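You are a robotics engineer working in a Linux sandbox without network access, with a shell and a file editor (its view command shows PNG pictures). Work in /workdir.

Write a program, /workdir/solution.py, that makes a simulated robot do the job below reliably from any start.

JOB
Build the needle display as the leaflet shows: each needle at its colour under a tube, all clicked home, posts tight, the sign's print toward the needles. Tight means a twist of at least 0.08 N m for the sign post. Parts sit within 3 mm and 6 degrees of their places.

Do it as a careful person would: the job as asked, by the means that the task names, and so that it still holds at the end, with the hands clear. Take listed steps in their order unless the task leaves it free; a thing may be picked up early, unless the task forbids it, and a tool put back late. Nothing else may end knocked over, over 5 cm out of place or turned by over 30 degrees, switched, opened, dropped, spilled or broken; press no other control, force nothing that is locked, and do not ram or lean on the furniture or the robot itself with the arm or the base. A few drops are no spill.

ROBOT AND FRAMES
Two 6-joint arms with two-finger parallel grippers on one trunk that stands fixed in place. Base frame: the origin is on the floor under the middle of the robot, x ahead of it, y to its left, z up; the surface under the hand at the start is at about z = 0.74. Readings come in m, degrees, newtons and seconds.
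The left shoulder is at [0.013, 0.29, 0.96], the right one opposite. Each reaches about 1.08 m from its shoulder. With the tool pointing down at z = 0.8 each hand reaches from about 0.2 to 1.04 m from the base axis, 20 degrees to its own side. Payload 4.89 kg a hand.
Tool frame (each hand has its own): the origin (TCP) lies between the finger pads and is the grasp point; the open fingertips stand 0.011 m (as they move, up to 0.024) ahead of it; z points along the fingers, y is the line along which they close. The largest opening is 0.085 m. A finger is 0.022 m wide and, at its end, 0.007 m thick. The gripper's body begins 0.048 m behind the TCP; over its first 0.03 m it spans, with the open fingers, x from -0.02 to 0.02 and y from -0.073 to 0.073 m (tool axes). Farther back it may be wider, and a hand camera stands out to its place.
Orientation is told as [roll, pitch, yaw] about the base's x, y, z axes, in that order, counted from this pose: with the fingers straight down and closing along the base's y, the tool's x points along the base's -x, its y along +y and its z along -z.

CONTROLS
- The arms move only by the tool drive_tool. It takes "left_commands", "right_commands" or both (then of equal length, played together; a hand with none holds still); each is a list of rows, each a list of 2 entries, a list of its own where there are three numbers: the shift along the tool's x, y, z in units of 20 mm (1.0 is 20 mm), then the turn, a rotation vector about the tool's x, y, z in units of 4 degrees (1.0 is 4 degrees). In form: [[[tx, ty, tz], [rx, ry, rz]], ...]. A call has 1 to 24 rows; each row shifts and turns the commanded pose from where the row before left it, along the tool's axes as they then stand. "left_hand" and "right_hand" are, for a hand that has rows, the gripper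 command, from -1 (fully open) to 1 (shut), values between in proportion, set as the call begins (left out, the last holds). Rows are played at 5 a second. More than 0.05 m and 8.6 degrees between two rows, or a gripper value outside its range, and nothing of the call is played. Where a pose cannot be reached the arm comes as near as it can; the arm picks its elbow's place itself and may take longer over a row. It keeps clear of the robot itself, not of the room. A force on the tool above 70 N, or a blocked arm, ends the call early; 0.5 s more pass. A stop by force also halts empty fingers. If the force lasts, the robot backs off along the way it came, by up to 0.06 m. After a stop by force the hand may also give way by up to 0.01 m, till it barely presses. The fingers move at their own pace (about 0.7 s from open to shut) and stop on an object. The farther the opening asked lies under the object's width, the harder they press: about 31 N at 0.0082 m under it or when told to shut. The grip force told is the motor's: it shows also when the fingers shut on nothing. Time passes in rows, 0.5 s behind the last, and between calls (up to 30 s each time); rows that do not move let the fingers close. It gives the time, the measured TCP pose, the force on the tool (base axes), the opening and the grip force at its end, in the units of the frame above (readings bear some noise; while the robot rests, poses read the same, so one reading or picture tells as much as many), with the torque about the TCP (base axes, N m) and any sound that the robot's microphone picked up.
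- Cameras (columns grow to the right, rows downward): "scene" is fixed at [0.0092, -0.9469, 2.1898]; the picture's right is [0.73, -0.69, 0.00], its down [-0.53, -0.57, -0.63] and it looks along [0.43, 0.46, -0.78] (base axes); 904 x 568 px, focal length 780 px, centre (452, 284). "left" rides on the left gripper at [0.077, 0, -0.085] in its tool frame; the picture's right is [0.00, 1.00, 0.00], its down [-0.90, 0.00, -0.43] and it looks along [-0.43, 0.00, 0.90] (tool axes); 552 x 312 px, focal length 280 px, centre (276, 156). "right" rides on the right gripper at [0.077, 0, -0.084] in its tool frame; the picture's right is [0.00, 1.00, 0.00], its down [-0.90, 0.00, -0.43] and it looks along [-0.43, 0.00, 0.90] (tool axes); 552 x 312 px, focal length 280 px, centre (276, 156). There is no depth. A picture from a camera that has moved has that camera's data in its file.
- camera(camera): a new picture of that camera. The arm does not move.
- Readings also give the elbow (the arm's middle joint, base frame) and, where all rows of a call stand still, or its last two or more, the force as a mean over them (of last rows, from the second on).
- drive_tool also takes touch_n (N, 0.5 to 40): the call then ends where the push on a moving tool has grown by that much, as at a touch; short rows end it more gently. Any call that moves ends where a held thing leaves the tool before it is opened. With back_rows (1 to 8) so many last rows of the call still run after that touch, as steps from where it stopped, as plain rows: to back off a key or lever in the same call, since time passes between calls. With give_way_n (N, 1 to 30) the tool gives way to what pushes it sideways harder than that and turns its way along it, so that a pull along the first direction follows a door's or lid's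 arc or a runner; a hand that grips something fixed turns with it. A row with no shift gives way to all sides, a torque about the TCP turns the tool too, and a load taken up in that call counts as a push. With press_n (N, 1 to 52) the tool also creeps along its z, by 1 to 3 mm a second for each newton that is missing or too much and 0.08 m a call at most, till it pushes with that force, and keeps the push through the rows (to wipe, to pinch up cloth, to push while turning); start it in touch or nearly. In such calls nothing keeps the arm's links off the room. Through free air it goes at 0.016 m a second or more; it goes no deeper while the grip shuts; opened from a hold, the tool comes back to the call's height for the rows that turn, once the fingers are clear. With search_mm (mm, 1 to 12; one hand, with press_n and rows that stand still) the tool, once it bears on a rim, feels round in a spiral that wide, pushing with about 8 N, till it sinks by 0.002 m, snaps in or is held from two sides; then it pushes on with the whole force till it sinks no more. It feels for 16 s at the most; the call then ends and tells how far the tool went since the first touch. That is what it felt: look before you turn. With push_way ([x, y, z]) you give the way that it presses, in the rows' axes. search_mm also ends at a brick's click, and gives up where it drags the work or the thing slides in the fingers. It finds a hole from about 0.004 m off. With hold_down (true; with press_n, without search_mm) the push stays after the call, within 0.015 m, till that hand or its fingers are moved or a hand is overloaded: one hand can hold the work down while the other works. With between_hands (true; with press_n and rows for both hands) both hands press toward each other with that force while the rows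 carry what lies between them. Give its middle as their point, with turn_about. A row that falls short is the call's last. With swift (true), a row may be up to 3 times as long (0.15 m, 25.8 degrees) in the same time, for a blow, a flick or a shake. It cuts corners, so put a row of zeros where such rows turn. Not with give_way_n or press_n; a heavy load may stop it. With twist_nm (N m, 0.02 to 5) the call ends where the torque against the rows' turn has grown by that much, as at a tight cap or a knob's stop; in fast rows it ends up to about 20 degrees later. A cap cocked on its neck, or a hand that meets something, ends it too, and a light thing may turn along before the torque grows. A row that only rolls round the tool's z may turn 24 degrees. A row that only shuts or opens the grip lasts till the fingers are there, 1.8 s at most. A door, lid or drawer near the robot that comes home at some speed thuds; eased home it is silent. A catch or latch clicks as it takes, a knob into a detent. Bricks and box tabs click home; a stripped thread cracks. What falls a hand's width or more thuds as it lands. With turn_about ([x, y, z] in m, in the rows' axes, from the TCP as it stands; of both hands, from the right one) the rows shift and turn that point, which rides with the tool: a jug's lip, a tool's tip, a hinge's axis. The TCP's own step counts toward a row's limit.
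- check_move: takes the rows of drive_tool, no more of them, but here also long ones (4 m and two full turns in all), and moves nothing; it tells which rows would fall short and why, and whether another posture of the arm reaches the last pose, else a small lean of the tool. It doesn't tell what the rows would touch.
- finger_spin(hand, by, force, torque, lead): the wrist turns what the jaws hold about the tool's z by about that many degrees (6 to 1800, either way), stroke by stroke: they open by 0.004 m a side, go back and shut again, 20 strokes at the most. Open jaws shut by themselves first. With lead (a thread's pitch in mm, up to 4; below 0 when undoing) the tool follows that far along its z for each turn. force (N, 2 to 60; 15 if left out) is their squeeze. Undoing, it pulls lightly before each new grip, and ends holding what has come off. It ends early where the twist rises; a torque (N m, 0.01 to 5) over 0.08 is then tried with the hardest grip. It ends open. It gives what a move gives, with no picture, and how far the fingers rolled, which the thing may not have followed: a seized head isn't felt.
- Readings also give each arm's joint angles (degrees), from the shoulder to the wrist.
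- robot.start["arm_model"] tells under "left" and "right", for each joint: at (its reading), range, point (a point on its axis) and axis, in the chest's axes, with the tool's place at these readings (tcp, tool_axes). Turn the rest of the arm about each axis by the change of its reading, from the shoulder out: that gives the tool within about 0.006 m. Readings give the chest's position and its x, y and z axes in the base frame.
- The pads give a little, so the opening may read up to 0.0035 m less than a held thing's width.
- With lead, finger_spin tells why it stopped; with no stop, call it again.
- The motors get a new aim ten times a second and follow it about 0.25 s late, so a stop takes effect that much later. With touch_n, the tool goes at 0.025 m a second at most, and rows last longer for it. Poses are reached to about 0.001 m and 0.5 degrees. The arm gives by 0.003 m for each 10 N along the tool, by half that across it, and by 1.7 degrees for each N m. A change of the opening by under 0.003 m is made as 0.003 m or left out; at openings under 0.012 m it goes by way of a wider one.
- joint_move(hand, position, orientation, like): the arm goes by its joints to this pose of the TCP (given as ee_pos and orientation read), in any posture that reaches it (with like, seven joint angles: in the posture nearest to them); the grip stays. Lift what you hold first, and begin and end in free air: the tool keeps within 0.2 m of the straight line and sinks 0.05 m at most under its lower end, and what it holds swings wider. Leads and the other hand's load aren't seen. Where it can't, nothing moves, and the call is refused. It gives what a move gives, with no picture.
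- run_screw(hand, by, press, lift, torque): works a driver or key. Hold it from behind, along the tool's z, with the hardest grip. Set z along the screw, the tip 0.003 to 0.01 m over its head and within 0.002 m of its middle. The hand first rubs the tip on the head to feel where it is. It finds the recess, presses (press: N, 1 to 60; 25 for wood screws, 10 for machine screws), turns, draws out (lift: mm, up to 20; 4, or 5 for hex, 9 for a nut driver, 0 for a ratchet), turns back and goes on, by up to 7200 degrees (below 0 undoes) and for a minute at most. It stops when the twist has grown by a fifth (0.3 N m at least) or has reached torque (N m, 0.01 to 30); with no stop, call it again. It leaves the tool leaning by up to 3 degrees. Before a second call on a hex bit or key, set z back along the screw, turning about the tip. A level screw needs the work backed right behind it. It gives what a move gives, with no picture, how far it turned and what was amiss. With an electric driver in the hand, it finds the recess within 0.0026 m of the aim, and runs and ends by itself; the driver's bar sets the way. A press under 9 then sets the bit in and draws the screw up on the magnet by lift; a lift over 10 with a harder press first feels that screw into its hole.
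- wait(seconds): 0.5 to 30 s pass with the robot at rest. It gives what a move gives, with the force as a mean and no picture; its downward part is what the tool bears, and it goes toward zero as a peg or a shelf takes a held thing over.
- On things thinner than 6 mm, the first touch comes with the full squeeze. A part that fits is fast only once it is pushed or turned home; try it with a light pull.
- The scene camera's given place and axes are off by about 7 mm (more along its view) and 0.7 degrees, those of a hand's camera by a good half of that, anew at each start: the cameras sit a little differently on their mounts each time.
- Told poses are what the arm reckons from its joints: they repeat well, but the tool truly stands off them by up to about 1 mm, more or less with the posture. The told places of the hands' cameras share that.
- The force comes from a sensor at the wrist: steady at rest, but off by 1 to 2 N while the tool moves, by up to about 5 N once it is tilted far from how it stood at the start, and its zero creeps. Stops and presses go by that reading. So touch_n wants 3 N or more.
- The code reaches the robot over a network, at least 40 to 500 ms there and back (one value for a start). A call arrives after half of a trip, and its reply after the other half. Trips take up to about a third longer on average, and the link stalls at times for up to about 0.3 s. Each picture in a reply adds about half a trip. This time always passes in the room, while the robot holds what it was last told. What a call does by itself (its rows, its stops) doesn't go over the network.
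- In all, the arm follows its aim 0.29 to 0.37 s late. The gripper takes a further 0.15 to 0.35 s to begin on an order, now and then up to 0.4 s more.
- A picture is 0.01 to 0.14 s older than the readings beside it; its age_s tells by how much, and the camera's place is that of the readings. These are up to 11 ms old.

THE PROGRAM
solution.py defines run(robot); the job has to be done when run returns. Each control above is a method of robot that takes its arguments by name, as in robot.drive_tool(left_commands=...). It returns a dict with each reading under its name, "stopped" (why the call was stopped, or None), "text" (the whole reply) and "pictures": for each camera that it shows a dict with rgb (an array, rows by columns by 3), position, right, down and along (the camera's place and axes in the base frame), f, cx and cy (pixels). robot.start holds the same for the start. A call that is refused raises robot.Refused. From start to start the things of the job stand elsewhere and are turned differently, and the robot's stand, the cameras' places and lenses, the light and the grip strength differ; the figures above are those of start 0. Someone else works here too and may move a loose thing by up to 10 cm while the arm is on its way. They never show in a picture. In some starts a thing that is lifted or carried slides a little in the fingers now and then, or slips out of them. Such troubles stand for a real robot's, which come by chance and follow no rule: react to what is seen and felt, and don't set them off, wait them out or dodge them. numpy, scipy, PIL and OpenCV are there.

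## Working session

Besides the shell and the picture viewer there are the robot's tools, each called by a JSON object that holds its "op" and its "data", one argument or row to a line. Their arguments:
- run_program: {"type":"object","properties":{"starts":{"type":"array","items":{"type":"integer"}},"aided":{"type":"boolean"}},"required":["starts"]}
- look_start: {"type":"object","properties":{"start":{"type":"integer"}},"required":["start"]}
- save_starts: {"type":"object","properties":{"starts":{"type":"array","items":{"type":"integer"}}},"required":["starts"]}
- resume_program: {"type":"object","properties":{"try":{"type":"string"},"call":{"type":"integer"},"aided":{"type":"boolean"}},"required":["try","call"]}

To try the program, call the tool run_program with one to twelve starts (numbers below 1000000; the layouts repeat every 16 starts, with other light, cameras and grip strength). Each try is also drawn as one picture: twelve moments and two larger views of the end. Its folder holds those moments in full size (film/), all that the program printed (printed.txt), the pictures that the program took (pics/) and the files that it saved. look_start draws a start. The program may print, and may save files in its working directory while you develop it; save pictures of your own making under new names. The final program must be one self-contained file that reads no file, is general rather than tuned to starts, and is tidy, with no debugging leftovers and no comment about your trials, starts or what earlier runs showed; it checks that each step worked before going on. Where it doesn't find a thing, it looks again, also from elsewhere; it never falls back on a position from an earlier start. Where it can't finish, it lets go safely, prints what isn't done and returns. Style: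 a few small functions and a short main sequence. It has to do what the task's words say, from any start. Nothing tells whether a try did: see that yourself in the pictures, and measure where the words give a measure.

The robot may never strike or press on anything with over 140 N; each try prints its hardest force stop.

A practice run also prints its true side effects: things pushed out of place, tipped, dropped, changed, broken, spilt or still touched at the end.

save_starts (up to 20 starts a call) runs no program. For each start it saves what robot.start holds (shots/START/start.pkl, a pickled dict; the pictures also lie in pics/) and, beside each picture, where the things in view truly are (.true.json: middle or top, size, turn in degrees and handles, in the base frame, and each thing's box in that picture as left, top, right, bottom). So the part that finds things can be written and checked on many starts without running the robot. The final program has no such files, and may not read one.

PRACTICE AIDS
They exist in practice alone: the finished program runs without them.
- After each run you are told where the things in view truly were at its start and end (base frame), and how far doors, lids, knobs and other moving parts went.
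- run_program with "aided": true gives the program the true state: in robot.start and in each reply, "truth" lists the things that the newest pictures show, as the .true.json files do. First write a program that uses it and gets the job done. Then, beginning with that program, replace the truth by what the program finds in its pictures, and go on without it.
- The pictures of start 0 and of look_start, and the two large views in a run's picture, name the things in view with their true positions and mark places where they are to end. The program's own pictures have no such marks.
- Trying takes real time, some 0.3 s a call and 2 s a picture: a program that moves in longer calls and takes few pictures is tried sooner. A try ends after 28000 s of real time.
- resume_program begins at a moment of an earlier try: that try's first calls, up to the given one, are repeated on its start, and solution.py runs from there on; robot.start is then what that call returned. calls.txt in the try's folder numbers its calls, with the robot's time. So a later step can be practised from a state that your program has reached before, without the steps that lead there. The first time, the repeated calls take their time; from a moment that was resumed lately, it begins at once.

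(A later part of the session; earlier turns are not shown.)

```bash
cd /workdir && ls && wc -l src/*.py && cat src/a_core.py src/b_arm.py src/c_shapes.py
```

```text
body.py
brief.py
build.sh
exp
f1.py
f2.py
geo.py
lib0.py
mont.py
ns
off.py
old
p1.py
p2.py
par.sh
pics
runs
shots
solution.py
src
src_015
src_ok014
start0
sv
t1.py
t10.py
t11.py
t12.py
t13.py
t14.py
t2.py
t3.py
t4.py
t5.py
t6.py
t7.py
t8.py
t9.py
v1.py
v2.py
v3.py
v4.py
v5.py
v6.py
v7.py
view
   79 src/a_core.py
  100 src/b_arm.py
  103 src/c_shapes.py
  145 src/d_view.py
  105 src/e_base.py
  201 src/f_find.py
  160 src/g_bench.py
  163 src/h_pick.py
  274 src/i_job.py
 1330 total
"""Builds the needle display: needles, cover tubes, sign posts and the sign, in the leaflet's order."""
import collections
import itertools

import cv2
import numpy as np
from scipy import ndimage
from scipy.optimize import least_squares
from scipy.spatial.transform import Rotation

# Lengths are in metres, angles in degrees, forces in newtons.
TABLE = 0.74
UP = np.array([0.0, 0.0, 1.0])
DOWN = np.diag([-1.0, 1.0, -1.0, 1.0])      # the tool's pose with the fingers straight down


class Trouble(Exception):
    """A step did not work out."""


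# ---------------------------------------------------------------- poses

def unit(v):
    return v / np.linalg.norm(v, axis=-1, keepdims=True)


def shift(*offset):
    pose = np.eye(4)
    pose[:3, 3] = np.ravel(offset)
    return pose


def turn(axes, angles):
    pose = np.eye(4)
    pose[:3, :3] = Rotation.from_euler(axes, angles, degrees=True).as_matrix()
    return pose


def spin(vector):
    pose = np.eye(4)
    pose[:3, :3] = Rotation.from_rotvec(vector).as_matrix()
    return pose


def along(foot, axis):
    """A frame at foot whose z is axis and whose y is level."""
    x, y, z = unit(np.asarray(axis, float))
    return shift(foot) @ turn('yz', [np.degrees(np.arccos(np.clip(z, -1, 1))), np.degrees(np.arctan2(y, x))])


def apply(pose, points):
    return np.asarray(points) @ pose[:3, :3].T + pose[:3, 3]


def raised(pose, height):
    return shift(0, 0, height) @ pose


def inverse(pose):
    return np.linalg.inv(pose)


def apart(a, b):
    """The distance and the angle between two poses."""
    angle = Rotation.from_matrix(a[:3, :3].T @ b[:3, :3]).magnitude()
    return np.linalg.norm(a[:3, 3] - b[:3, 3]), np.degrees(angle)


def near(a, b, distance, angle):
    return np.all(np.less(apart(a, b), (distance, angle)))


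def line(a, b, step=0.04, step_angle=8.0):
    """Evenly spaced poses from a (left out) to b."""
    distance, angle = apart(a, b)
    count = max(1, int(np.ceil(max(distance / step, angle / step_angle))))
    vector = Rotation.from_matrix(a[:3, :3].T @ b[:3, :3]).as_rotvec()
    return [shift((b - a)[:3, 3] * t) @ a @ spin(vector * t) for t in np.arange(1, count + 1) / count]


# ---------------------------------------------------------------- the arms

SHOULDER = np.array([0.06, -0.42, 0.96])    # of the right arm; the left arm is its mirror image
UPPER_ARM, FOREARM, SIDE_STEP, WRIST, HAND = 0.425, 0.392, 0.134, 0.1, 0.242
JOINT_LOW = np.array([-100, -60, 16, -55, 22, -170])
JOINT_HIGH = np.array([100, 105, 155, 200, 158, 170])
FULL_OPENING = 0.0852
YIELD = 0.0006                              # how far the tool gives to a newton


def as_rows(poses):
    """The rows of drive_tool that lead from the first of these poses through the others."""
    steps = [inverse(a) @ b for a, b in zip(poses, poses[1:])]
    return [[list(step[:3, 3] / 0.02), list(Rotation.from_matrix(step[:3, :3]).as_rotvec(degrees=True) / 4)]
            for step in steps]


class Arm:
    """One arm with its gripper and its hand camera."""

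    def __init__(self, robot, side):
        self.robot, self.side = robot, side
        self.mirror = np.diag([1.0, 1.0 if side == 'right' else -1.0, 1.0, 1.0])
        self.camera_error, self.grey = np.zeros(6), None
        self.held = None            # the part in the fingers, with its pose in the tool's frame
        self.clicked = False
        self.read(robot.start)

    def read(self, reply):
        self.pose = shift(reply[self.side + '_ee_pos']) @ turn('xyz', reply[self.side + '_orientation']) @ DOWN
        self.angles = np.delete(reply[self.side + '_joint angles'], 2)
        self.opening = reply[self.side + '_finger_gap']
        self.force = np.array(reply[self.side + '_wrist_force'])

    def joints(self, pose, slack=0):
        """The joint angles for a tool pose, elbow up; None where it is out of comfortable reach."""
        x, _, z, tcp = (self.mirror @ pose)[:3].T
        centre = tcp - HAND * z - SHOULDER
        pan = np.arctan2(centre[1], centre[0]) - np.arcsin(min(1.0, SIDE_STEP / np.hypot(*centre[:2])))
        out, across = np.array([np.cos(pan), np.sin(pan), 0]), np.array([-np.sin(pan), np.cos(pan), 0])
        link = unit(np.cross(z, across))
        radius, height = (centre - WRIST * link) @ out, centre[2] - WRIST * link[2]
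        bend = np.arccos(np.clip((radius ** 2 + height ** 2 - UPPER_ARM ** 2 - FOREARM ** 2)
                                 / (2 * UPPER_ARM * FOREARM), -1, 1))
        lift = np.arctan2(radius, height) - np.arctan2(FOREARM * np.sin(bend), UPPER_ARM + FOREARM * np.cos(bend))
        angles = np.degrees([pan, lift, bend, lift + bend + np.arctan2(link[2], link @ out),
                             np.arccos(z @ across), np.arctan2(np.cross(x, link) @ z, -link @ x)])
        return angles if np.all((JOINT_LOW - slack < angles) & (angles < JOINT_HIGH + slack)) else None

    def skeleton(self, angles):
        """The tool pose and the chain of points from the elbow to the wrist for these joint angles."""
        pan, lift, bend, pitch, swing, roll = angles
        frames = [shift(SHOULDER) @ turn('yz', [lift, pan]) @ shift(0, 0, UPPER_ARM)]
        frames.append(frames[-1] @ turn('y', bend) @ shift(0, 0, FOREARM))
        frames.append(frames[-1] @ turn('y', -pitch) @ shift(0, SIDE_STEP, 0))
        frames.append(frames[-1] @ shift(WRIST, 0, 0))
        tool = frames[-1] @ turn('x', 90 - swing) @ DOWN @ turn('z', roll) @ shift(0, 0, HAND)
        return self.mirror @ tool @ self.mirror, np.array([(self.mirror @ f)[:3, 3] for f in frames])

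    def drive(self, poses, opening=None, **options):
        """Plays a path of tool poses; tells if it was stopped on the way."""
        if opening is not None:
            options[self.side + '_hand'] = float(np.clip(1 - 2 * opening / FULL_OPENING, -1, 1))
        for first in range(0, len(poses), 24):
            rows = as_rows([self.pose] + poses[first:first + 24])
            reply = self.robot.drive_tool(**{self.side + '_commands': rows}, **options)
            self.read(reply)
            self.clicked |= 'snap' in reply['text']
            if self.held and self.opening < 0.0012:
                self.held = None
                raise Trouble('a part slipped out of the fingers')
            if reply['stopped']:
                return True
        return False

    def move(self, pose, step=0.04, **options):
        return self.drive(line(self.pose, pose, step), **options)

    def settle(self, pose):
        """Moves to a pose and corrects what the joints fall short."""
        for _ in range(4):
            self.move(pose, 0.015)
            if near(self.pose, pose, 0.0005, 0.4):
                break
        if not near(self.pose, pose, 0.003, 2):
            raise Trouble('the arm does not get to its place')

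    def relax(self, unloaded):
        """Gives way until the wrist feels about what it felt in free air."""
        for _ in range(3):
            if np.linalg.norm(self.force - unloaded) > 4:
                self.move(shift(0.8 * YIELD * (self.force - unloaded)) @ self.pose)

    def grip(self, opening):
        self.drive([self.pose], opening)

    def look(self):
        self.shot = self.robot.camera(camera=self.side)
        return View(self.shot['pictures'][self.side], self)


# ---------------------------------------------------------------- shapes

def rim(bottom, top, *half):
    """Points along a prism's edges, each with its stretch of edge and the normals of its two faces."""
    if len(half) == 1:
        angles = np.linspace(0, 2 * np.pi, 16, endpoint=False)
        ring = 1.01 * half[0] * np.stack([np.cos(angles), np.sin(angles), 0 * angles], 1)
    else:
        ring = np.array([[1, -1, 0], [1, 1, 0], [-1, 1, 0], [-1, -1, 0]]) * [*half, 0]
    faces, rows = unit(np.cross(np.roll(ring, -1, 0) - ring, UP)), []
    spacing = max(0.005, max(half) / 20)
    for corner, following, face, before in zip(ring, np.roll(ring, -1, 0), faces, np.roll(faces, 1, 0)):
        for a, b, other in ((corner + bottom * UP, corner + top * UP, before),
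                            (corner + bottom * UP, following + bottom * UP, -UP),
                            (corner + top * UP, following + top * UP, UP)):
            count = int(np.ceil(np.linalg.norm(b - a) / spacing))
            rows += [[a + (b - a) * (i + 0.5) / count, (b - a) / count, face, other] for i in range(count)]
    return np.array(rows).transpose(1, 0, 2)


class Shape:
    """Prisms stacked along z, each (paint, bottom, top, radius) or (paint, bottom, top, half x, half y).

    The first is the one that is easiest to see; its middle is the shape's anchor.
    """

    def __init__(self, *pieces):
        self.pieces = pieces
        self.paint, bottom, top, *half = pieces[0]
        self.anchor, self.half_length, self.radius = (bottom + top) / 2, (top - bottom) / 2, min(half)
        self.length = max(top for _, _, top, *_ in pieces)
        rims = [(paint, rim(*size)) for paint, *size in pieces]
        self.rims = [(paint, edges[:, self.distance(1.001 * edges[0]) > -1e-5]) for paint, edges in rims]
        self.points = np.concatenate([edges[0] for _, edges in self.rims])

    def distance(self, points):
        """How far points, given in the shape's frame, are from it; negative inside."""
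        nearest = np.inf
        for _, bottom, top, *half in self.pieces:
            flat = np.hypot(points[..., :1], points[..., 1:2]) if len(half) == 1 else np.abs(points[..., :2])
            gaps = np.concatenate([flat - half, np.abs(points[..., 2:] - (bottom + top) / 2) - (top - bottom) / 2], -1)
            nearest = np.minimum(nearest, np.linalg.norm(np.maximum(gaps, 0), axis=-1) + np.minimum(gaps.max(-1), 0))
        return nearest


COLOURS = ['white', 'pink', 'yellow', 'green', 'blue', 'purple', 'orange']
SHAPES = {colour: Shape((colour, 0, 0.023, 0.006), ('shaft', 0.026, 0.054, 0.0014)) for colour in COLOURS}
SHAPES['tube'] = Shape(('red', 0.0655, 0.075, 0.0122), ('glass', 0, 0.0655, 0.011))
SHAPES['post'] = Shape(('steel', 0.01, 0.104, 0.008), (None, 0, 0.01, 0.003), ('dark', 0.104, 0.12, 0.003))
SHAPES['sign'] = Shape(('red', 0, 0.034, 0.01, 0.172))
SHAPES['peg'] = Shape((None, 0, 0.006, 0.002))
SHAPES['leaflet'] = Shape((None, 0, 0.3, 0.02, 0.215))


class Thing:
    """Something on the table; a needle's kind is its colour."""

    def __init__(self, kind, pose, shape=None, score=0.0):
        self.kind, self.pose, self.shape, self.score = kind, pose, shape or SHAPES[kind], score

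    @property
    def anchor(self):
        return apply(self.pose, self.shape.anchor * UP)

    @property
    def standing(self):
        return self.pose[2, 2] > 0.95

    @property
    def spins(self):
        """The turns about its own z that make no difference to its seat."""
        return [0] if self.kind == 'sign' else range(0, 360, 15)

    def distance(self, points):
        return self.shape.distance((points - self.pose[:3, 3]) @ self.pose[:3, :3])


def tip_reach(opening):
    """How far the fingertips stand ahead of the TCP."""
    return np.sqrt(0.057 ** 2 - (opening / 2 - 0.005) ** 2) - 0.034


def finger_points(opening):
    """Points on the surface of the finger on the tool's +y side."""
    profile = np.array([[0, -0.038], [0, 0], [0.007, 0], [0.0135, -0.006], [0.0135, -0.028], [0.03, -0.047]])
    profile = profile + [opening / 2, tip_reach(opening)]
    return np.array([[x, *(a + (b - a) * t)] for a, b in zip(profile, profile[1:])
                     for t in np.linspace(0, 1, int(np.linalg.norm(b - a) / 0.006) + 2)[1:]
                     for x in np.linspace(-0.011, 0.011, 4)])


def hand_spheres(opening):
    """Spheres (x, y, z, radius) in the tool's frame that together cover the gripper and its camera."""
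    knuckle = [opening / 2 + 0.021, tip_reach(opening) - 0.055]
    side = [[*point, 0] for point in finger_points(opening)]
    side += [[x, y, z, 0.012] for y, z in np.linspace(knuckle, [0.058, -0.075], 5) for x in (-0.007, 0.007)]
    side += [[0, 0.025, -0.072, 0.024]]
    middle = [[0, 0, -0.072, 0.024], [0.081, 0, -0.1, 0.024], [0.05, 0, -0.11, 0.02],
              [-0.043, 0, -0.095, 0.024], [-0.043, 0, -0.115, 0.024]]
    middle += [[0, 0, z, 0.044] for z in np.arange(-0.11, -0.26, -0.03)]
    return np.concatenate([side, np.array(side) * [1, -1, 1, 1], middle])
```

```bash
cd /workdir && cat src/d_view.py src/e_base.py
```

```text
# ---------------------------------------------------------------- pictures

# A tint is (red - green, blue - green, lightness) in logarithms, counted from the table's grey.
PAINTS = {'pink': (0.52, 0.25), 'yellow': (0.17, -1.3), 'green': (-0.86, -0.53), 'blue': (-0.69, 0.61),
          'purple': (0.49, 0.82), 'orange': (0.67, -0.82), 'red': (1.1, 0.08), 'board': (-0.24, 0.36),
          'glass': (-0.09, 0.035), 'steel': (-0.02, 0.07, -0.3), 'white': (0, 0, 0.6), 'dark': (0, 0, -1.5)}


def likeness(tints, paint):
    """About 1 for this paint, 0 for the table, and less for what differs even more."""
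    tint = np.float32(PAINTS[paint])
    return 1 - np.log2(1 + np.linalg.norm(tints[..., :len(tint)] - tint, axis=-1) / np.linalg.norm(tint))


def thin_lines(tints):
    """About 1 on thin lines, dark or bright, as polished steel shows; 0 elsewhere."""
    light = np.uint8(np.nan_to_num(60 * tints[..., 2] + 190).clip(0, 255))
    return np.minimum(cv2.absdiff(light, cv2.medianBlur(light, 15)) / 30, 1) + 0 * tints[..., 2]


class View:
    """A picture with its camera's geometry, corrected by what the arm has learnt about its camera."""

    def __init__(self, picture, arm):
        self.rgb = picture['rgb'].astype(np.float32)
        if arm.grey is None:
            pixels = self.rgb.reshape(-1, 3)
            arm.grey = np.median(pixels[np.argsort(pixels.sum(1))[len(pixels) * 6 // 10:-len(pixels) // 8]], 0)
        self.rgb /= arm.grey
        red, green, blue = np.log(cv2.GaussianBlur(self.rgb, (0, 0), 0.7) + 0.04).transpose(2, 0, 1)
        self.tint = np.stack([red - green, blue - green, (red + green + blue) / 3], -1)
        table = (np.abs(self.tint) < [0.06, 0.06, 0.4]).all(-1)
        self.tint -= np.median(self.tint[table], 0) if table.mean() > 0.1 else 0
        self.focal, self.middle = picture['f'], np.array([picture['cx'], picture['cy']])
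        self.told = shift(picture['position'])
        self.told[:3, :3] = Rotation.from_matrix(
            np.stack([picture['right'], picture['down'], picture['along']], 1)).as_matrix()
        self.correct(arm.camera_error)
        self.maps, hidden = {}, np.zeros(red.shape, np.uint8)
        for side in (1, -1):
            finger = np.concatenate([finger_points(arm.opening), [[0.02, 0.07, -0.055], [0.02, 0.01, -0.055]]])
            outline = cv2.convexHull(np.int32(self.pixels(apply(arm.pose, finger * [1, side, 1]))))
            cv2.polylines(cv2.fillPoly(hidden, [outline], 1), [outline], True, 1, 10)
        self.tint[hidden > 0] = np.nan

    def correct(self, error):
        self.pose = self.told @ shift(error[:3]) @ spin(error[3:])
        self.eye = self.pose[:3, 3]

    def pixels(self, points):
        local = (np.asarray(points) - self.eye) @ self.pose[:3, :3]
        return local[..., :2] / np.maximum(local[..., 2:], 1e-3) * self.focal + self.middle

    def at_height(self, pixels, z):
        rays = (np.asarray(pixels, float) - self.middle) / self.focal @ self.pose[:3, :2].T + self.pose[:3, 2]
        return self.eye + rays * (z - self.eye[2]) / np.minimum(rays[..., 2:], -1e-3)

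    def sample(self, image, points):
        """The image's values where these points show; nan outside it."""
        pixels = self.pixels(points)
        return ndimage.map_coordinates(image, [pixels[..., 1], pixels[..., 0]], order=1, cval=np.nan)

    def shows(self, points):
        return np.isfinite(self.sample(self.tint[..., 0], np.atleast_2d(points)))

    def likeness(self, paint):
        if paint not in self.maps:
            self.maps[paint] = thin_lines(self.tint) if paint == 'shaft' else likeness(self.tint, paint)
        return self.maps[paint]


def contrast(view, paint, edges, poses, inside, outside):
    """For each pose, the summed contrast across a prism's outline, and the length of outline in view."""
    points, stretch, face, other = edges
    eyes = np.einsum('nji,nj->ni', poses[:, :3, :3], view.eye - poses[:, :3, 3])
    facing = [(points * normal).sum(1) - eyes @ normal.T for normal in (face, other)]
    pose, edge = np.nonzero(facing[0] * facing[1] < 0)
    rays = points[edge] - eyes[pose]
    outward, pixel = np.cross(stretch[edge], rays), np.linalg.norm(rays, axis=1, keepdims=True) / view.focal
    length = np.linalg.norm(outward, axis=1) / pixel[:, 0] ** 2 / view.focal
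    outward = unit(outward * np.sign((outward * (face + other)[edge]).sum(1, keepdims=True)))
    steps = np.array([-np.maximum(inside, 1.4 * pixel), np.maximum(outside, 1.4 * pixel)]) * outward
    inner, outer = view.sample(view.likeness(paint),
                               (poses[pose, :3, :3] @ (rays + steps)[..., None])[..., 0] + view.eye)
    value = np.tanh(2 * (inner - outer))
    seen = np.isfinite(value)
    return [np.bincount(pose[seen], w[seen], len(poses)) for w in (value * length, length)]


def scores(shape, poses, views, slack=0.0):
    """How well the shape shows in the views within slack of each of these poses: 0 not at all, 1 perfectly."""
    poses, parts = np.asarray(poses), []
    for (paint, edges), (_, _, _, *half) in zip(shape.rims, shape.pieces):
        if paint:
            total, length = np.sum([contrast(view, paint, edges, poses, min(slack, *half), slack)
                                    for view in views], 0)
            parts.append(total / (length + 20))
    sunk = TABLE - 0.0015 - (poses[:, 2, :3] @ shape.points.T).min(1) - poses[:, 2, 3]
    return np.mean(parts, 0) - 30 * sunk.clip(0)


def refine(thing, views, spread, rounds=14):
    """Fits a thing's pose to the views, searching about spread (x, y, z, three turns) far; gives its score."""
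    random, scatter = np.random.default_rng(0), np.eye(6)
    for level in range(rounds):
        steps = random.multivariate_normal(np.zeros(6), scatter, 16)
        steps = np.concatenate([steps, -steps])
        fits = scores(thing.shape, nudged(thing, steps * spread), views, 1.5 * spread[0] * 0.8 ** level)
        best = steps[np.argsort(fits)[-7:]]
        thing.pose = nudged(thing, best.mean(0, keepdims=True) * spread)[0]
        scatter = 0.55 * scatter + 0.35 * best.T @ best / len(best)
    thing.score = scores(thing.shape, [thing.pose], views)[0]
    return thing.score


def nudged(thing, steps):
    """The thing's poses after small shifts, and turns about its anchor."""
    poses, turns = np.tile(thing.pose, (len(steps), 1, 1)), Rotation.from_rotvec(steps[:, 3:], True).as_matrix()
    poses[:, :3, :3] = turns @ thing.pose[:3, :3]
    poses[:, :3, 3] = thing.anchor + steps[:, :3] + turns @ (thing.pose[:3, 3] - thing.anchor)
    return poses


def spots(views, paint, radius):
    """The places above the table where several views show a patch of this paint, the clearest first."""
    patches, found = [], []
    for view in views:
        size = 0.6 * radius * view.focal / (view.eye[2] - TABLE)
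        image = np.nan_to_num(view.likeness(paint)).clip(-0.5, 1)
        patch = cv2.GaussianBlur(image, (0, 0), size) - cv2.GaussianBlur(image, (0, 0), 2.5 * size)
        patches.append(patch + 0 * view.tint[..., 0])
    for view, patch in zip(views, patches):
        peaks = np.argwhere((patch > 0.06) & (patch == ndimage.maximum_filter(np.nan_to_num(patch), 7)))
        peaks = peaks[np.argsort(-patch[tuple(peaks.T)])[:40]]
        rays = view.at_height(peaks[:, None, ::-1], TABLE + np.arange(0.004, 0.1, 0.002)[:, None])
        values = np.array([other.sample(image, rays) for other, image in zip(views, patches)])
        strengths = (np.nansum(values, 0) - np.nan_to_num(values).max(0)) / np.isfinite(values).sum(0).clip(2)
        found += [(strength.max(), ray[strength.argmax()]) for strength, ray in zip(strengths, rays)]
    places = np.zeros((0, 3))
    for strength, point in sorted(found, key=lambda spot: -spot[0]):
        if strength > 0.03 and np.all(np.linalg.norm(places - point, axis=1) > 1.3 * radius):
            places = np.vstack([places, point])
    return places


# ---------------------------------------------------------------- the base

# The base's frame lies on its top, in the middle of the row of labels; x points to the collars.
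BASE_TOP = TABLE + 0.025
LABELS = {colour: np.array([0.0, 0.042 * (3 - i), 0.0]) for i, colour in enumerate(COLOURS)}
LABEL_HALF = np.array([0.017, 0.007])
COLLAR_X, HOLE_X, HOLE_Y = 0.023, 0.0645, 0.158
SHAPES['base'] = Shape((None, -0.025, 0, 0.046, 0.175))
SHAPES['label'] = Shape((None, 0, 0.012, 0.007, 0.017))
SHAPES['collar'] = Shape((None, 0, 0.007, 0.0098), (None, 0.007, 0.016, 0.0021))
COLLARS = {colour: shift(LABELS[colour] + [COLLAR_X, 0, 0]) for colour in COLOURS}

# The kind and the pose on the base of each part, in the order in which they go on.
SEATS = {**{colour + ' needle': (colour, COLLARS[colour] @ shift(0, 0, 0.007)) for colour in COLOURS[::-1]},
         **{colour + ' tube': ('tube', COLLARS[colour]) for colour in COLOURS},
         'left post': ('post', shift(HOLE_X, HOLE_Y, -0.006)), 'right post': ('post', shift(HOLE_X, -HOLE_Y, -0.006)),
         'sign': ('sign', shift(HOLE_X, 0, 0.094))}


def label_middle(view, middle, angle, colour):
    """The pixel of a label's middle, from the places of its four edges."""
    axes = turn('z', angle)[:3, :2].T
    channel, steps = view.rgb[..., colour.argmax()], np.linspace(0.003, -0.003, 25)
    for k in (0, 1):
        edges = []
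        for sign in (1, -1):
            points = (middle + sign * (LABEL_HALF[k] + steps)[:, None, None] * axes[k]
                      + np.linspace(-0.75, 0.75, 21)[:, None] * LABEL_HALF[1 - k] * axes[1 - k])
            profile = view.sample(channel, points).mean(1)
            profile -= (colour.max() + profile[:4].mean()) / 2
            i = np.argmax(profile > 0)
            if i == 0:
                return None
            edges.append(np.interp(0, profile[i - 1:i + 1], steps[i - 1:i + 1]))
        middle = middle + axes[k] * (edges[0] - edges[1]) / 2
    return view.pixels(middle)


def label_candidates(view):
    """The colours and middle pixels of all patches that have a label's size."""
    vivid, found = 2 * view.rgb.max(2) - view.rgb.min(2), []
    for level in (1.15, 0.95, 0.75, 1.35, 0.6):
        for outline in cv2.findContours(np.uint8(vivid > level), cv2.RETR_LIST, cv2.CHAIN_APPROX_NONE)[0]:
            if len(outline) < 30:
                continue
            flat = np.float32(view.at_height(outline[:, 0], BASE_TOP)[:, :2] * 1000)
            (x, y), (long, short), angle = cv2.minAreaRect(flat)
            if long < short:
                long, short, angle = short, long, angle + 90
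            if 30 < long < 38 and 11 < short < 17 and cv2.contourArea(flat) > 0.78 * long * short:
                inside = cv2.fillPoly(np.zeros(vivid.shape, np.uint8), [outline], 1) > 0
                tint = np.median(view.tint[inside], 0)[:2]
                if np.isnan(tint).any():
                    continue
                colour = max(COLOURS, key=lambda name: 0.15 if name == 'white' else tint @ unit(PAINTS[name]))
                pixel = label_middle(view, np.array([x / 1000, y / 1000, BASE_TOP]), angle,
                                     np.median(view.rgb[inside], 0))
                if pixel is not None and all(np.linalg.norm(pixel - other) > 5 for _, other in found):
                    found.append((colour, pixel))
    return found


def rough_base(view, labels):
    """The base's frame from two or more labels of one view."""
    names = sorted(labels, key=COLOURS.index)
    places = view.at_height([labels[name] for name in names], BASE_TOP)
    x, y, _ = places[0] - places[-1]
    heading = turn('z', np.degrees(np.arctan2(-x, y)))
    return shift(np.mean(places - apply(heading, [LABELS[name] for name in names]), 0)) @ heading


def labels_in_place(view, candidates, base, within):
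    return {colour: pixel for colour, pixel in candidates
            if np.linalg.norm(view.at_height(pixel, BASE_TOP) - apply(base, LABELS[colour])) < within}


def find_labels(view):
    """The pixels of the base's labels by colour: the largest set of candidates that fits the row."""
    candidates, best = label_candidates(view), {}
    for pair in map(dict, itertools.combinations(candidates, 2)):
        if len(pair) == 2:
            best = max(best, labels_in_place(view, candidates, rough_base(view, pair), 0.008), key=len)
    return best if len(best) > 2 else {}


def calibrate(views):
    """The camera's mounting error and the base's frame that explain the labels in all views."""
    sightings = [(view, labels) for view, labels in ((v, find_labels(v)) for v in views) if labels]
    if len(sightings) < 3:
        raise Trouble('the labels on the base are not in view')
    rough = rough_base(*max(sightings, key=lambda s: len(s[1])))

    def misfit(x):
        base, errors = rough @ shift(x[6:9]) @ spin(x[9] * UP), [x[:3] / 0.04, x[3:6] / 0.08, x[8:9] / 0.004]
        for view, labels in sightings:
            view.correct(x[:6])
            errors += [view.pixels(apply(base, LABELS[name])) - pixel for name, pixel in labels.items()]
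        return np.concatenate(errors)

    fit = least_squares(misfit, np.zeros(10), x_scale=0.01, loss='soft_l1', f_scale=0.4)
    if np.abs(fit.fun).mean() > 0.4:
        raise Trouble('the views of the base do not agree')
    return fit.x[:6], rough @ shift(fit.x[6:9]) @ spin(fit.x[9] * UP)
```

```bash
cd /workdir && cat src/f_find.py src/g_bench.py
```

```text
# ---------------------------------------------------------------- finding the things

CELL = 0.0025
GRID = np.stack([*np.mgrid[0.45:1.2:CELL, -0.8:0.8:CELL], np.full((300, 640), TABLE + 0.012)], -1)
AIMS = np.array([turn('yz', [90, yaw]) for yaw in range(0, 360, 10)])
LEAST_SCORE = {'tube': 0.36, 'post': 0.24, 'sign': 0.42, **dict.fromkeys(COLOURS, 0.2)}


def best_views(views, point, count=4):
    near = sorted((view for view in views if view.shows(point)), key=lambda view: np.linalg.norm(view.eye - point))
    return near[:count]


def foot_heights(kind):
    """The heights at which a needle, tube or post can stand; the last is that on its board."""
    return TABLE + np.array([0.005] if kind == 'post' else [0, 0.012])


def rest(rod):
    """Sets a rod that stands, or lies level, exactly onto the nearest surface; tells if it did."""
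    foot, axis = rod.pose[:3, 3], rod.pose[:3, 2]
    if rod.standing:
        heights, axis = foot_heights(rod.kind), UP
    elif abs(axis[2]) < 0.08:
        heights, axis = TABLE + np.array([0, 0.012, 0.025]) + rod.shape.radius, axis * [1, 1, 0]
    else:
        return False
    misses = np.abs(heights - (foot[2] if rod.standing else rod.anchor[2]) + 0.001)
    if misses.min() < 0.006:
        rod.pose = along([*foot[:2], heights[misses.argmin()]], axis)
    return misses.min() < 0.006


def slide(thing, views, axis, reach, slack):
    """Moves a thing along one of its axes to where it fits the views best."""
    poses = [thing.pose @ shift(step * np.eye(3)[axis]) for step in np.arange(-reach, reach + 1e-6, slack)]
    fits = scores(thing.shape, poses, views, slack)
    thing.pose, thing.score = poses[fits.argmax()], fits.max()


def fit_rod(rod, views):
    refine(rod, views, [0.002] * 3 + [0 if rod.standing else 5] * 3)
    if rest(rod):
        refine(rod, views, [0.001, 0.001, 0, 0, 0, 0 if rod.standing else 1], 8)
    rod.pose = along(rod.pose[:3, 3], rod.pose[:3, 2])
    return rod


def guesses_at(kind, spot, views):
    """The likeliest ways for a needle, tube or post to stand or lie with its anchor near a spot."""
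    shape, views = SHAPES[kind], best_views(views, spot, 3)
    guesses = [along([*spot[:2], height], UP) for height in foot_heights(kind)
               if abs(height + shape.anchor - spot[2]) < shape.half_length + 0.006]
    if spot[2] < TABLE + 0.055:
        aims = shift(spot) @ AIMS @ shift(-shape.anchor * UP)
        fits = scores(shape, aims, views, 0.004)
        peaks = np.flatnonzero(fits == ndimage.maximum_filter(fits, 5, mode='wrap'))
        guesses += list(aims[peaks[np.argsort(-fits[peaks])[:2]]])
    rods = [Thing(kind, pose) for pose in guesses]
    for rod in rods:
        slide(rod, views, 2, 0 if rod.standing else shape.half_length, 0.003)
    return rods


def guesses_on(kind, board, views):
    """The likeliest places for a needle, tube or post to stand on a board."""
    shape, views, rods = SHAPES[kind], best_views(views, board.anchor), []
    feet = GRID[board.distance(GRID) < -0.0009] * [1, 1, 0] + foot_heights(kind)[-1] * UP
    alike = sum(np.nan_to_num(view.sample(view.likeness(shape.paint), feet + shape.anchor * UP)) for view in views)
    poses = np.array([shift(foot) for foot in feet[np.argsort(-alike)[:200]]])
    for fit, pose in sorted(zip(scores(shape, poses, views, 0.003), poses), key=lambda guess: -guess[0]):
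        if all(np.linalg.norm(rod.pose - pose) > 0.02 for rod in rods):
            rods.append(Thing(kind, pose, score=fit))
    return rods


def right_colour(rod, views):
    tints = [[view.sample(view.tint[..., k], rod.anchor[None])[0] for k in range(2)]
             for view in best_views(views, rod.anchor)]
    tint = np.median(tints or [[0, 0]], 0)
    return rod.kind == min(COLOURS + ['red', 'board'], key=lambda name: np.linalg.norm(tint - PAINTS[name][:2]))


def turned_over(rod):
    """A lying rod end for end, with its anchor in the same place."""
    return Thing(rod.kind, rod.pose @ shift(0, 0, 2 * rod.shape.anchor) @ turn('y', 180))


def gap_to(things, points):
    return np.min([np.full(len(points), np.inf)] + [thing.distance(points) for thing in things], 0)


def plausible(rod, others):
    """Whether a rod rests on something, and runs into nothing."""
    points = apply(rod.pose, rod.shape.points)
    spine = apply(rod.pose, np.linspace(0.01, rod.shape.length - 0.005, 12)[:, None] * UP)
    bearing = gap_to([thing for thing in others if thing.kind != 'leaflet'], points)
    return (min(bearing.min(), points[:, 2].min() - TABLE) < 0.005
            and gap_to([thing for thing in others if thing.kind != 'studs'], spine).min() > 0.25 * rod.shape.radius)


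def find_rods(views, kind, count, others):
    """Up to so many things of a kind that the views show, and that don't run into the others."""
    shape, found = SHAPES[kind], []
    places = spots(views, shape.paint, shape.radius)
    places = places[gap_to([thing for thing in others if thing.kind != 'studs'], places) > 0.003]
    guesses = [rod for spot in places[:2 * count + 8] for rod in guesses_at(kind, spot, views)]
    guesses += [rod for board in others if board.kind == 'board' for rod in guesses_on(kind, board, views)]
    guesses = sorted(guesses, key=lambda rod: -rod.score)[:3 * count + 4]
    rods = [fit_rod(rod, best_views(views, rod.anchor)) for rod in guesses if rod.score > LEAST_SCORE[kind] / 3]
    if kind in COLOURS:
        rods = [rod for rod in rods if right_colour(rod, views)]
        rods += [fit_rod(turned_over(rod), best_views(views, rod.anchor)) for rod in rods if not rod.standing]
    for rod in sorted(rods, key=lambda rod: -rod.score * (1.5 if rod.standing and kind != 'tube' else 1)):
        if rod.score > LEAST_SCORE[kind] and plausible(rod, others + found):
            found.append(rod)
    return found[:count]


def find_on_seats(views, kind, seats):
    """Parts of a kind that stand loose on these seats."""
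    rods = [Thing(kind, seat) for seat in seats]
    for rod in rods:
        slide(rod, best_views(views, rod.anchor), 2, 0.008, 0.002)
    rods = [fit_rod(rod, best_views(views, rod.anchor)) for rod in rods if rod.score > LEAST_SCORE[kind] / 2]
    return [rod for rod in rods if rod.score > LEAST_SCORE[kind] and rod.standing]


def from_above(views):
    """The mean tint that the views show at each place of the table; nan where fewer than two show it."""
    total, count = np.zeros(GRID.shape), np.zeros(GRID.shape)
    for view in views:
        near = np.linalg.norm(GRID - view.eye, axis=-1) < 0.55
        tint = np.stack([view.sample(view.tint[..., k], GRID[near]) for k in range(3)], -1)
        total[near] += np.nan_to_num(tint)
        count[near] += np.isfinite(tint)
    return total / np.where(count < 2, np.nan, count)


def patches(plan, paint, least_area):
    """The places that make up each large patch of a paint in the view from above."""
    labels, count = ndimage.label(ndimage.binary_opening(likeness(plan, paint) > 0.4))
    found = [GRID[labels == k + 1] for k in range(count)]
    return [np.float32(places[:, :2]) for places in found if len(places) * CELL ** 2 > least_area]


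def find_boards(plan):
    boards = []
    for places in patches(plan, 'board', 0.0015):
        middle, size, angle = cv2.minAreaRect(places)
        pose, half = shift(*middle, TABLE) @ turn('z', angle), np.array(size) / 2
        boards.append(Thing('board', pose, Shape((None, 0, 0.013, *half))))
        if half.min() > 0.04:
            boards.append(Thing('studs', pose, Shape((None, 0, 0.019, *half - 0.013))))
    return boards


def fit_sign(sign, views):
    for scale in (1, 0.5, 0.2):
        refine(sign, views, scale * np.array([0.003, 0.003, 0, 0, 0, 0.8]))
        slide(sign, views, 1, scale * 0.05, scale * 0.002)
    front, back = np.nan_to_num([print_share(sign, side, views) for side in (-1, 1)], nan=0.45)
    if back > front:
        sign.pose = sign.pose @ turn('z', 180)
    return sign


def find_sign(plan, views):
    """The sign, upright or on its side, as a list of one or none."""
    found = []
    for places in patches(plan, 'red', 0.003):
        dx, dy, x, y = cv2.fitLine(places, cv2.DIST_L1, 0, 1e-5, 1e-4)[:, 0]
        middle = shift(x, y, TABLE) @ turn('z', np.degrees(np.arctan2(-dx, dy)))
        for stance in (np.eye(4), shift(-0.017, 0, 0.01) @ turn('y', 90)):
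            found.append(fit_sign(Thing('sign', middle @ stance), best_views(views, middle[:3, 3], 6)))
    return [sign for sign in sorted(found, key=lambda sign: -sign.score)[:1] if sign.score > LEAST_SCORE['sign']]


def print_share(sign, side, views):
    """The share of a face of the sign that is not red; nan if no view faces it."""
    points = apply(sign.pose, [[0.01 * side, y, z] for y in np.arange(-0.12, 0.12, 0.002) for z in (0.014, 0.017, 0.02)])
    facing = [view for view in views if side * unit(view.eye - sign.anchor) @ sign.pose[:3, 0] > 0.25]
    values = np.concatenate([[np.nan]] + [view.sample(view.likeness('red'), points) for view in facing])
    return np.mean(values[np.isfinite(values)] < 0.35) if np.isfinite(values).sum() > 150 else np.nan


def find_leaflet(plan):
    """The leaflet, from its lower edge: the longest straight step from grey to white."""
    light, best = np.float32(np.where(plan[..., 2] > -0.3, plan[..., 2] + 3 * plan[..., 0], np.nan)), (0,)
    for yaw in range(-40, 41):
        matrix = cv2.getRotationMatrix2D((320, 220), -yaw, 1)
        turned = cv2.warpAffine(light, matrix, light.shape[::-1], borderValue=np.nan)
        step = np.nan_to_num(np.roll(turned, -3, 0) - np.roll(turned, 3, 0)).clip(-0.2, 0.2)
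        edge = cv2.blur(step, (int(0.42 / CELL), 1), borderType=cv2.BORDER_CONSTANT)
        row, column = np.unravel_index(edge.argmax(), edge.shape)
        best = max(best, (edge.max(), yaw, *cv2.invertAffineTransform(matrix) @ [column, row, 1]))
    _, yaw, column, row = best
    foot = shift(*GRID[0, 0, :2] + CELL * np.array([row, column]), TABLE) @ turn('z', yaw)
    return Thing('leaflet', foot @ turn('y', 18) @ shift(0.02, 0, 0))


# ---------------------------------------------------------------- moving among the things

PARK = shift(0.42, -0.62, 1.05) @ DOWN      # of the right arm
DETOURS = sorted(itertools.product((0, 3, 6, 10, 15, 22), (0, 15, 35)), key=lambda way: 3 * way[0] + way[1])


class Bench:
    """The two arms and what is known about the things on the table."""

    def __init__(self, robot):
        self.arms = [Arm(robot, 'left'), Arm(robot, 'right')]
        self.base = None
        self.bare = None            # the places where the table is seen to be bare
        self.fixtures, self.pegs, self.loose = [], [], []
        self.tried = []             # the tool poses of the grasps so far
        self.fitted, self.tight = {}, set()     # the seats that are filled, and the posts that are screwed in

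    def things(self, but=None):
        parts = [('base', shift(0.036, 0, 0)), *(('collar', seat) for seat in COLLARS.values()), *self.fitted.values()]
        built = [] if self.base is None else [Thing(kind, self.base @ seat) for kind, seat in parts]
        among_studs = not but or but.kind == 'tube' and not but.standing
        return [thing for thing in built + self.fixtures + self.pegs + self.loose
                if thing is not but and (among_studs or thing.kind != 'studs')]

    def lacking(self, names=SEATS):
        return [name for name in names if name not in self.fitted]

    def doubt(self, tool):
        """What speaks against a grasp that was tried before."""
        return 0.003 * sum(near(tool, tried, 0.006, 15) for tried in self.tried if np.allclose(tool, tried, 0, 0.3))

    def other(self, arm):
        return self.arms[arm is self.arms[0]]

    def arms_for(self, point):
        """Both arms, the nearer one first."""
        return self.arms if point[1] > 0 else self.arms[::-1]


def room(arm, postures, opening, things, held=None):
    """The least gap between the things and an arm, with what it holds, over these postures."""
    if any(angles is None for angles in postures):
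        return -np.inf
    hand, spheres = hand_spheres(opening), []
    if held:
        hand = np.vstack([hand, np.pad(apply(held.pose, held.shape.points), [(0, 0), (0, 1)])])
    for tool, links in map(arm.skeleton, postures):
        links = np.vstack([np.linspace(*links[:2], 6), links[2:]])
        spheres += [np.c_[apply(tool, hand[:, :3]), hand[:, 3]], np.c_[links, np.full(len(links), 0.062)]]
    spheres = np.concatenate(spheres)
    return (np.minimum(spheres[:, 2] - TABLE, gap_to(things, spheres[:, :3])) - spheres[:, 3]).min()


def route(arm, goal, opening, things):
    """Tool poses that lead to a goal by the joints, with the arm raised and folded as far as the things ask."""
    start, end = arm.angles, arm.joints(goal, 5)
    need = room(arm, [start, end], opening, things, arm.held)
    for lift, fold in DETOURS if end is not None else []:
        detour = np.array([0, -lift - fold / 2, fold, fold / 2 - lift, 0, 0])
        count = int(((np.abs(end - start) + 3 * np.abs(detour)) / [2.5, 2.5, 4, 6, 6, 6]).max()) + 2
        t = np.linspace(0, np.pi, count + 1)[1:, None]
        way = (start + (end - start) * (1 - np.cos(t)) / 2 + detour * np.sin(t)).clip(JOINT_LOW - 5, JOINT_HIGH + 5)
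        if room(arm, way, opening, things, arm.held) > min(0.02, need - 0.2 * abs(need)):
            poses = [arm.skeleton(angles)[0] for angles in way]
            return [pose for a, b in zip([arm.pose] + poses, poses) for pose in line(a, b, 0.042, 7.5)]
    return None


def go(bench, arm, goal, opening=None):
    """Takes an arm through free air to a pose; tells if there was a way."""
    way = route(arm, goal, max(arm.opening, opening or 0), bench.things())
    if way and arm.drive(way, opening):
        raise Trouble('the arm was stopped on its way')
    return bool(way)


def park(bench, arm):
    place = arm.mirror @ PARK @ arm.mirror
    if not near(arm.pose, place, 0.03, 10) and not go(bench, arm, place):
        raise Trouble('the %s arm finds no way back' % arm.side)


def travel(bench, arm, goal, opening=None):
    park(bench, bench.other(arm))
    if not go(bench, arm, goal, opening):
        raise Trouble('the %s arm finds no free way' % arm.side)


def gaze(point, distance, heading, lean):
    """The tool pose from which the hand's camera sees a point clear of the fingers."""
    ray = apply(turn('y', -18), distance * UP)
    return shift(point) @ turn('yz', [-lean, heading]) @ DOWN @ shift(-ray - [0.077, 0, -0.085])


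def look_at(bench, arm, point, distance, heading=0, lean=5):
    """A view of a point from about this distance, heading and lean, or from as near to them as the arm gets."""
    park(bench, bench.other(arm))
    changes = itertools.product((0, 0.04, 0.08, 0.14), (0, 20, -20, 45, -45, 90, -90), (0, 10, 20, 30, -15))
    for farther, aside, flatter in sorted(changes, key=lambda c: 400 * c[0] + abs(c[1]) + abs(c[2])):
        pose = gaze(point, distance + farther, heading + aside, lean + flatter)
        if room(arm, [arm.joints(pose)], arm.opening, bench.things(), arm.held) > 0.025 and go(bench, arm, pose):
            return arm.look()
    raise Trouble('there is no way to look at a place')


# ---------------------------------------------------------------- looking round

def sweep(bench, arm, heading):
    """Views of an arm's half of the table."""
    arm.grip(FULL_OPENING)
    side = 1 if arm.side == 'left' else -1
    rows = [(0.64, 5, 1), (0.78, 5, -1), (0.92, 20, 1)]
    return [look_at(bench, arm, [x, side * y, TABLE], 0.31, heading, lean)
            for x, lean, order in rows for y in (0.48, 0.26, 0.04)[::order]]


def best_base(views):
    view, labels = max(((view, find_labels(view)) for view in views), key=lambda sighting: len(sighting[1]))
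    if len(labels) < 3:
        raise Trouble('the labels on the base are not in view')
    return rough_base(view, labels)


def learn_camera(bench, arm, views):
    """Finds out how the hand's camera sits, from these views and more of the base's labels."""
    point = apply(best_base(views), [0, 0.06 if arm.side == 'left' else -0.06, 0])
    views += [look_at(bench, arm, point, 0.22, heading, lean) for heading, lean in ((-90, 0), (0, 25), (90, 0))]
    arm.camera_error = calibrate(views)[0]
    for view in views:
        view.correct(arm.camera_error)


def find_parts(bench, views, plan, kind):
    """The loose parts of a kind, on the table or standing on their seats."""
    seats = [bench.base @ SEATS[name][1] for name in bench.lacking() if SEATS[name][0] == kind]
    if kind == 'sign':
        return find_sign(plan, views) if seats else []
    found = find_on_seats(views, kind, seats)
    label = [Thing('label', bench.base @ shift(LABELS[kind]))] if kind in COLOURS else []
    if len(found) < len(seats):
        found += find_rods(views, kind, len(seats) - len(found), bench.things() + found + label)
    return found


def survey(bench, heading):
    """Looks over the whole table and finds all things on it anew."""
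    views = []
    for arm in bench.arms[::-1]:
        seen = sweep(bench, arm, heading)
        if not arm.camera_error.any():
            learn_camera(bench, arm, seen)
        views += seen
    plan = from_above(views)
    bench.base = best_base(views)
    bench.bare = (np.abs(plan) < [0.08, 0.08, 0.35]).all(-1)
    bench.fixtures, bench.loose = [find_leaflet(plan)] + find_boards(plan), []
    for kind in ['sign', 'tube', 'post'] + COLOURS[::-1]:
        bench.loose += find_parts(bench, views, plan, kind)
```

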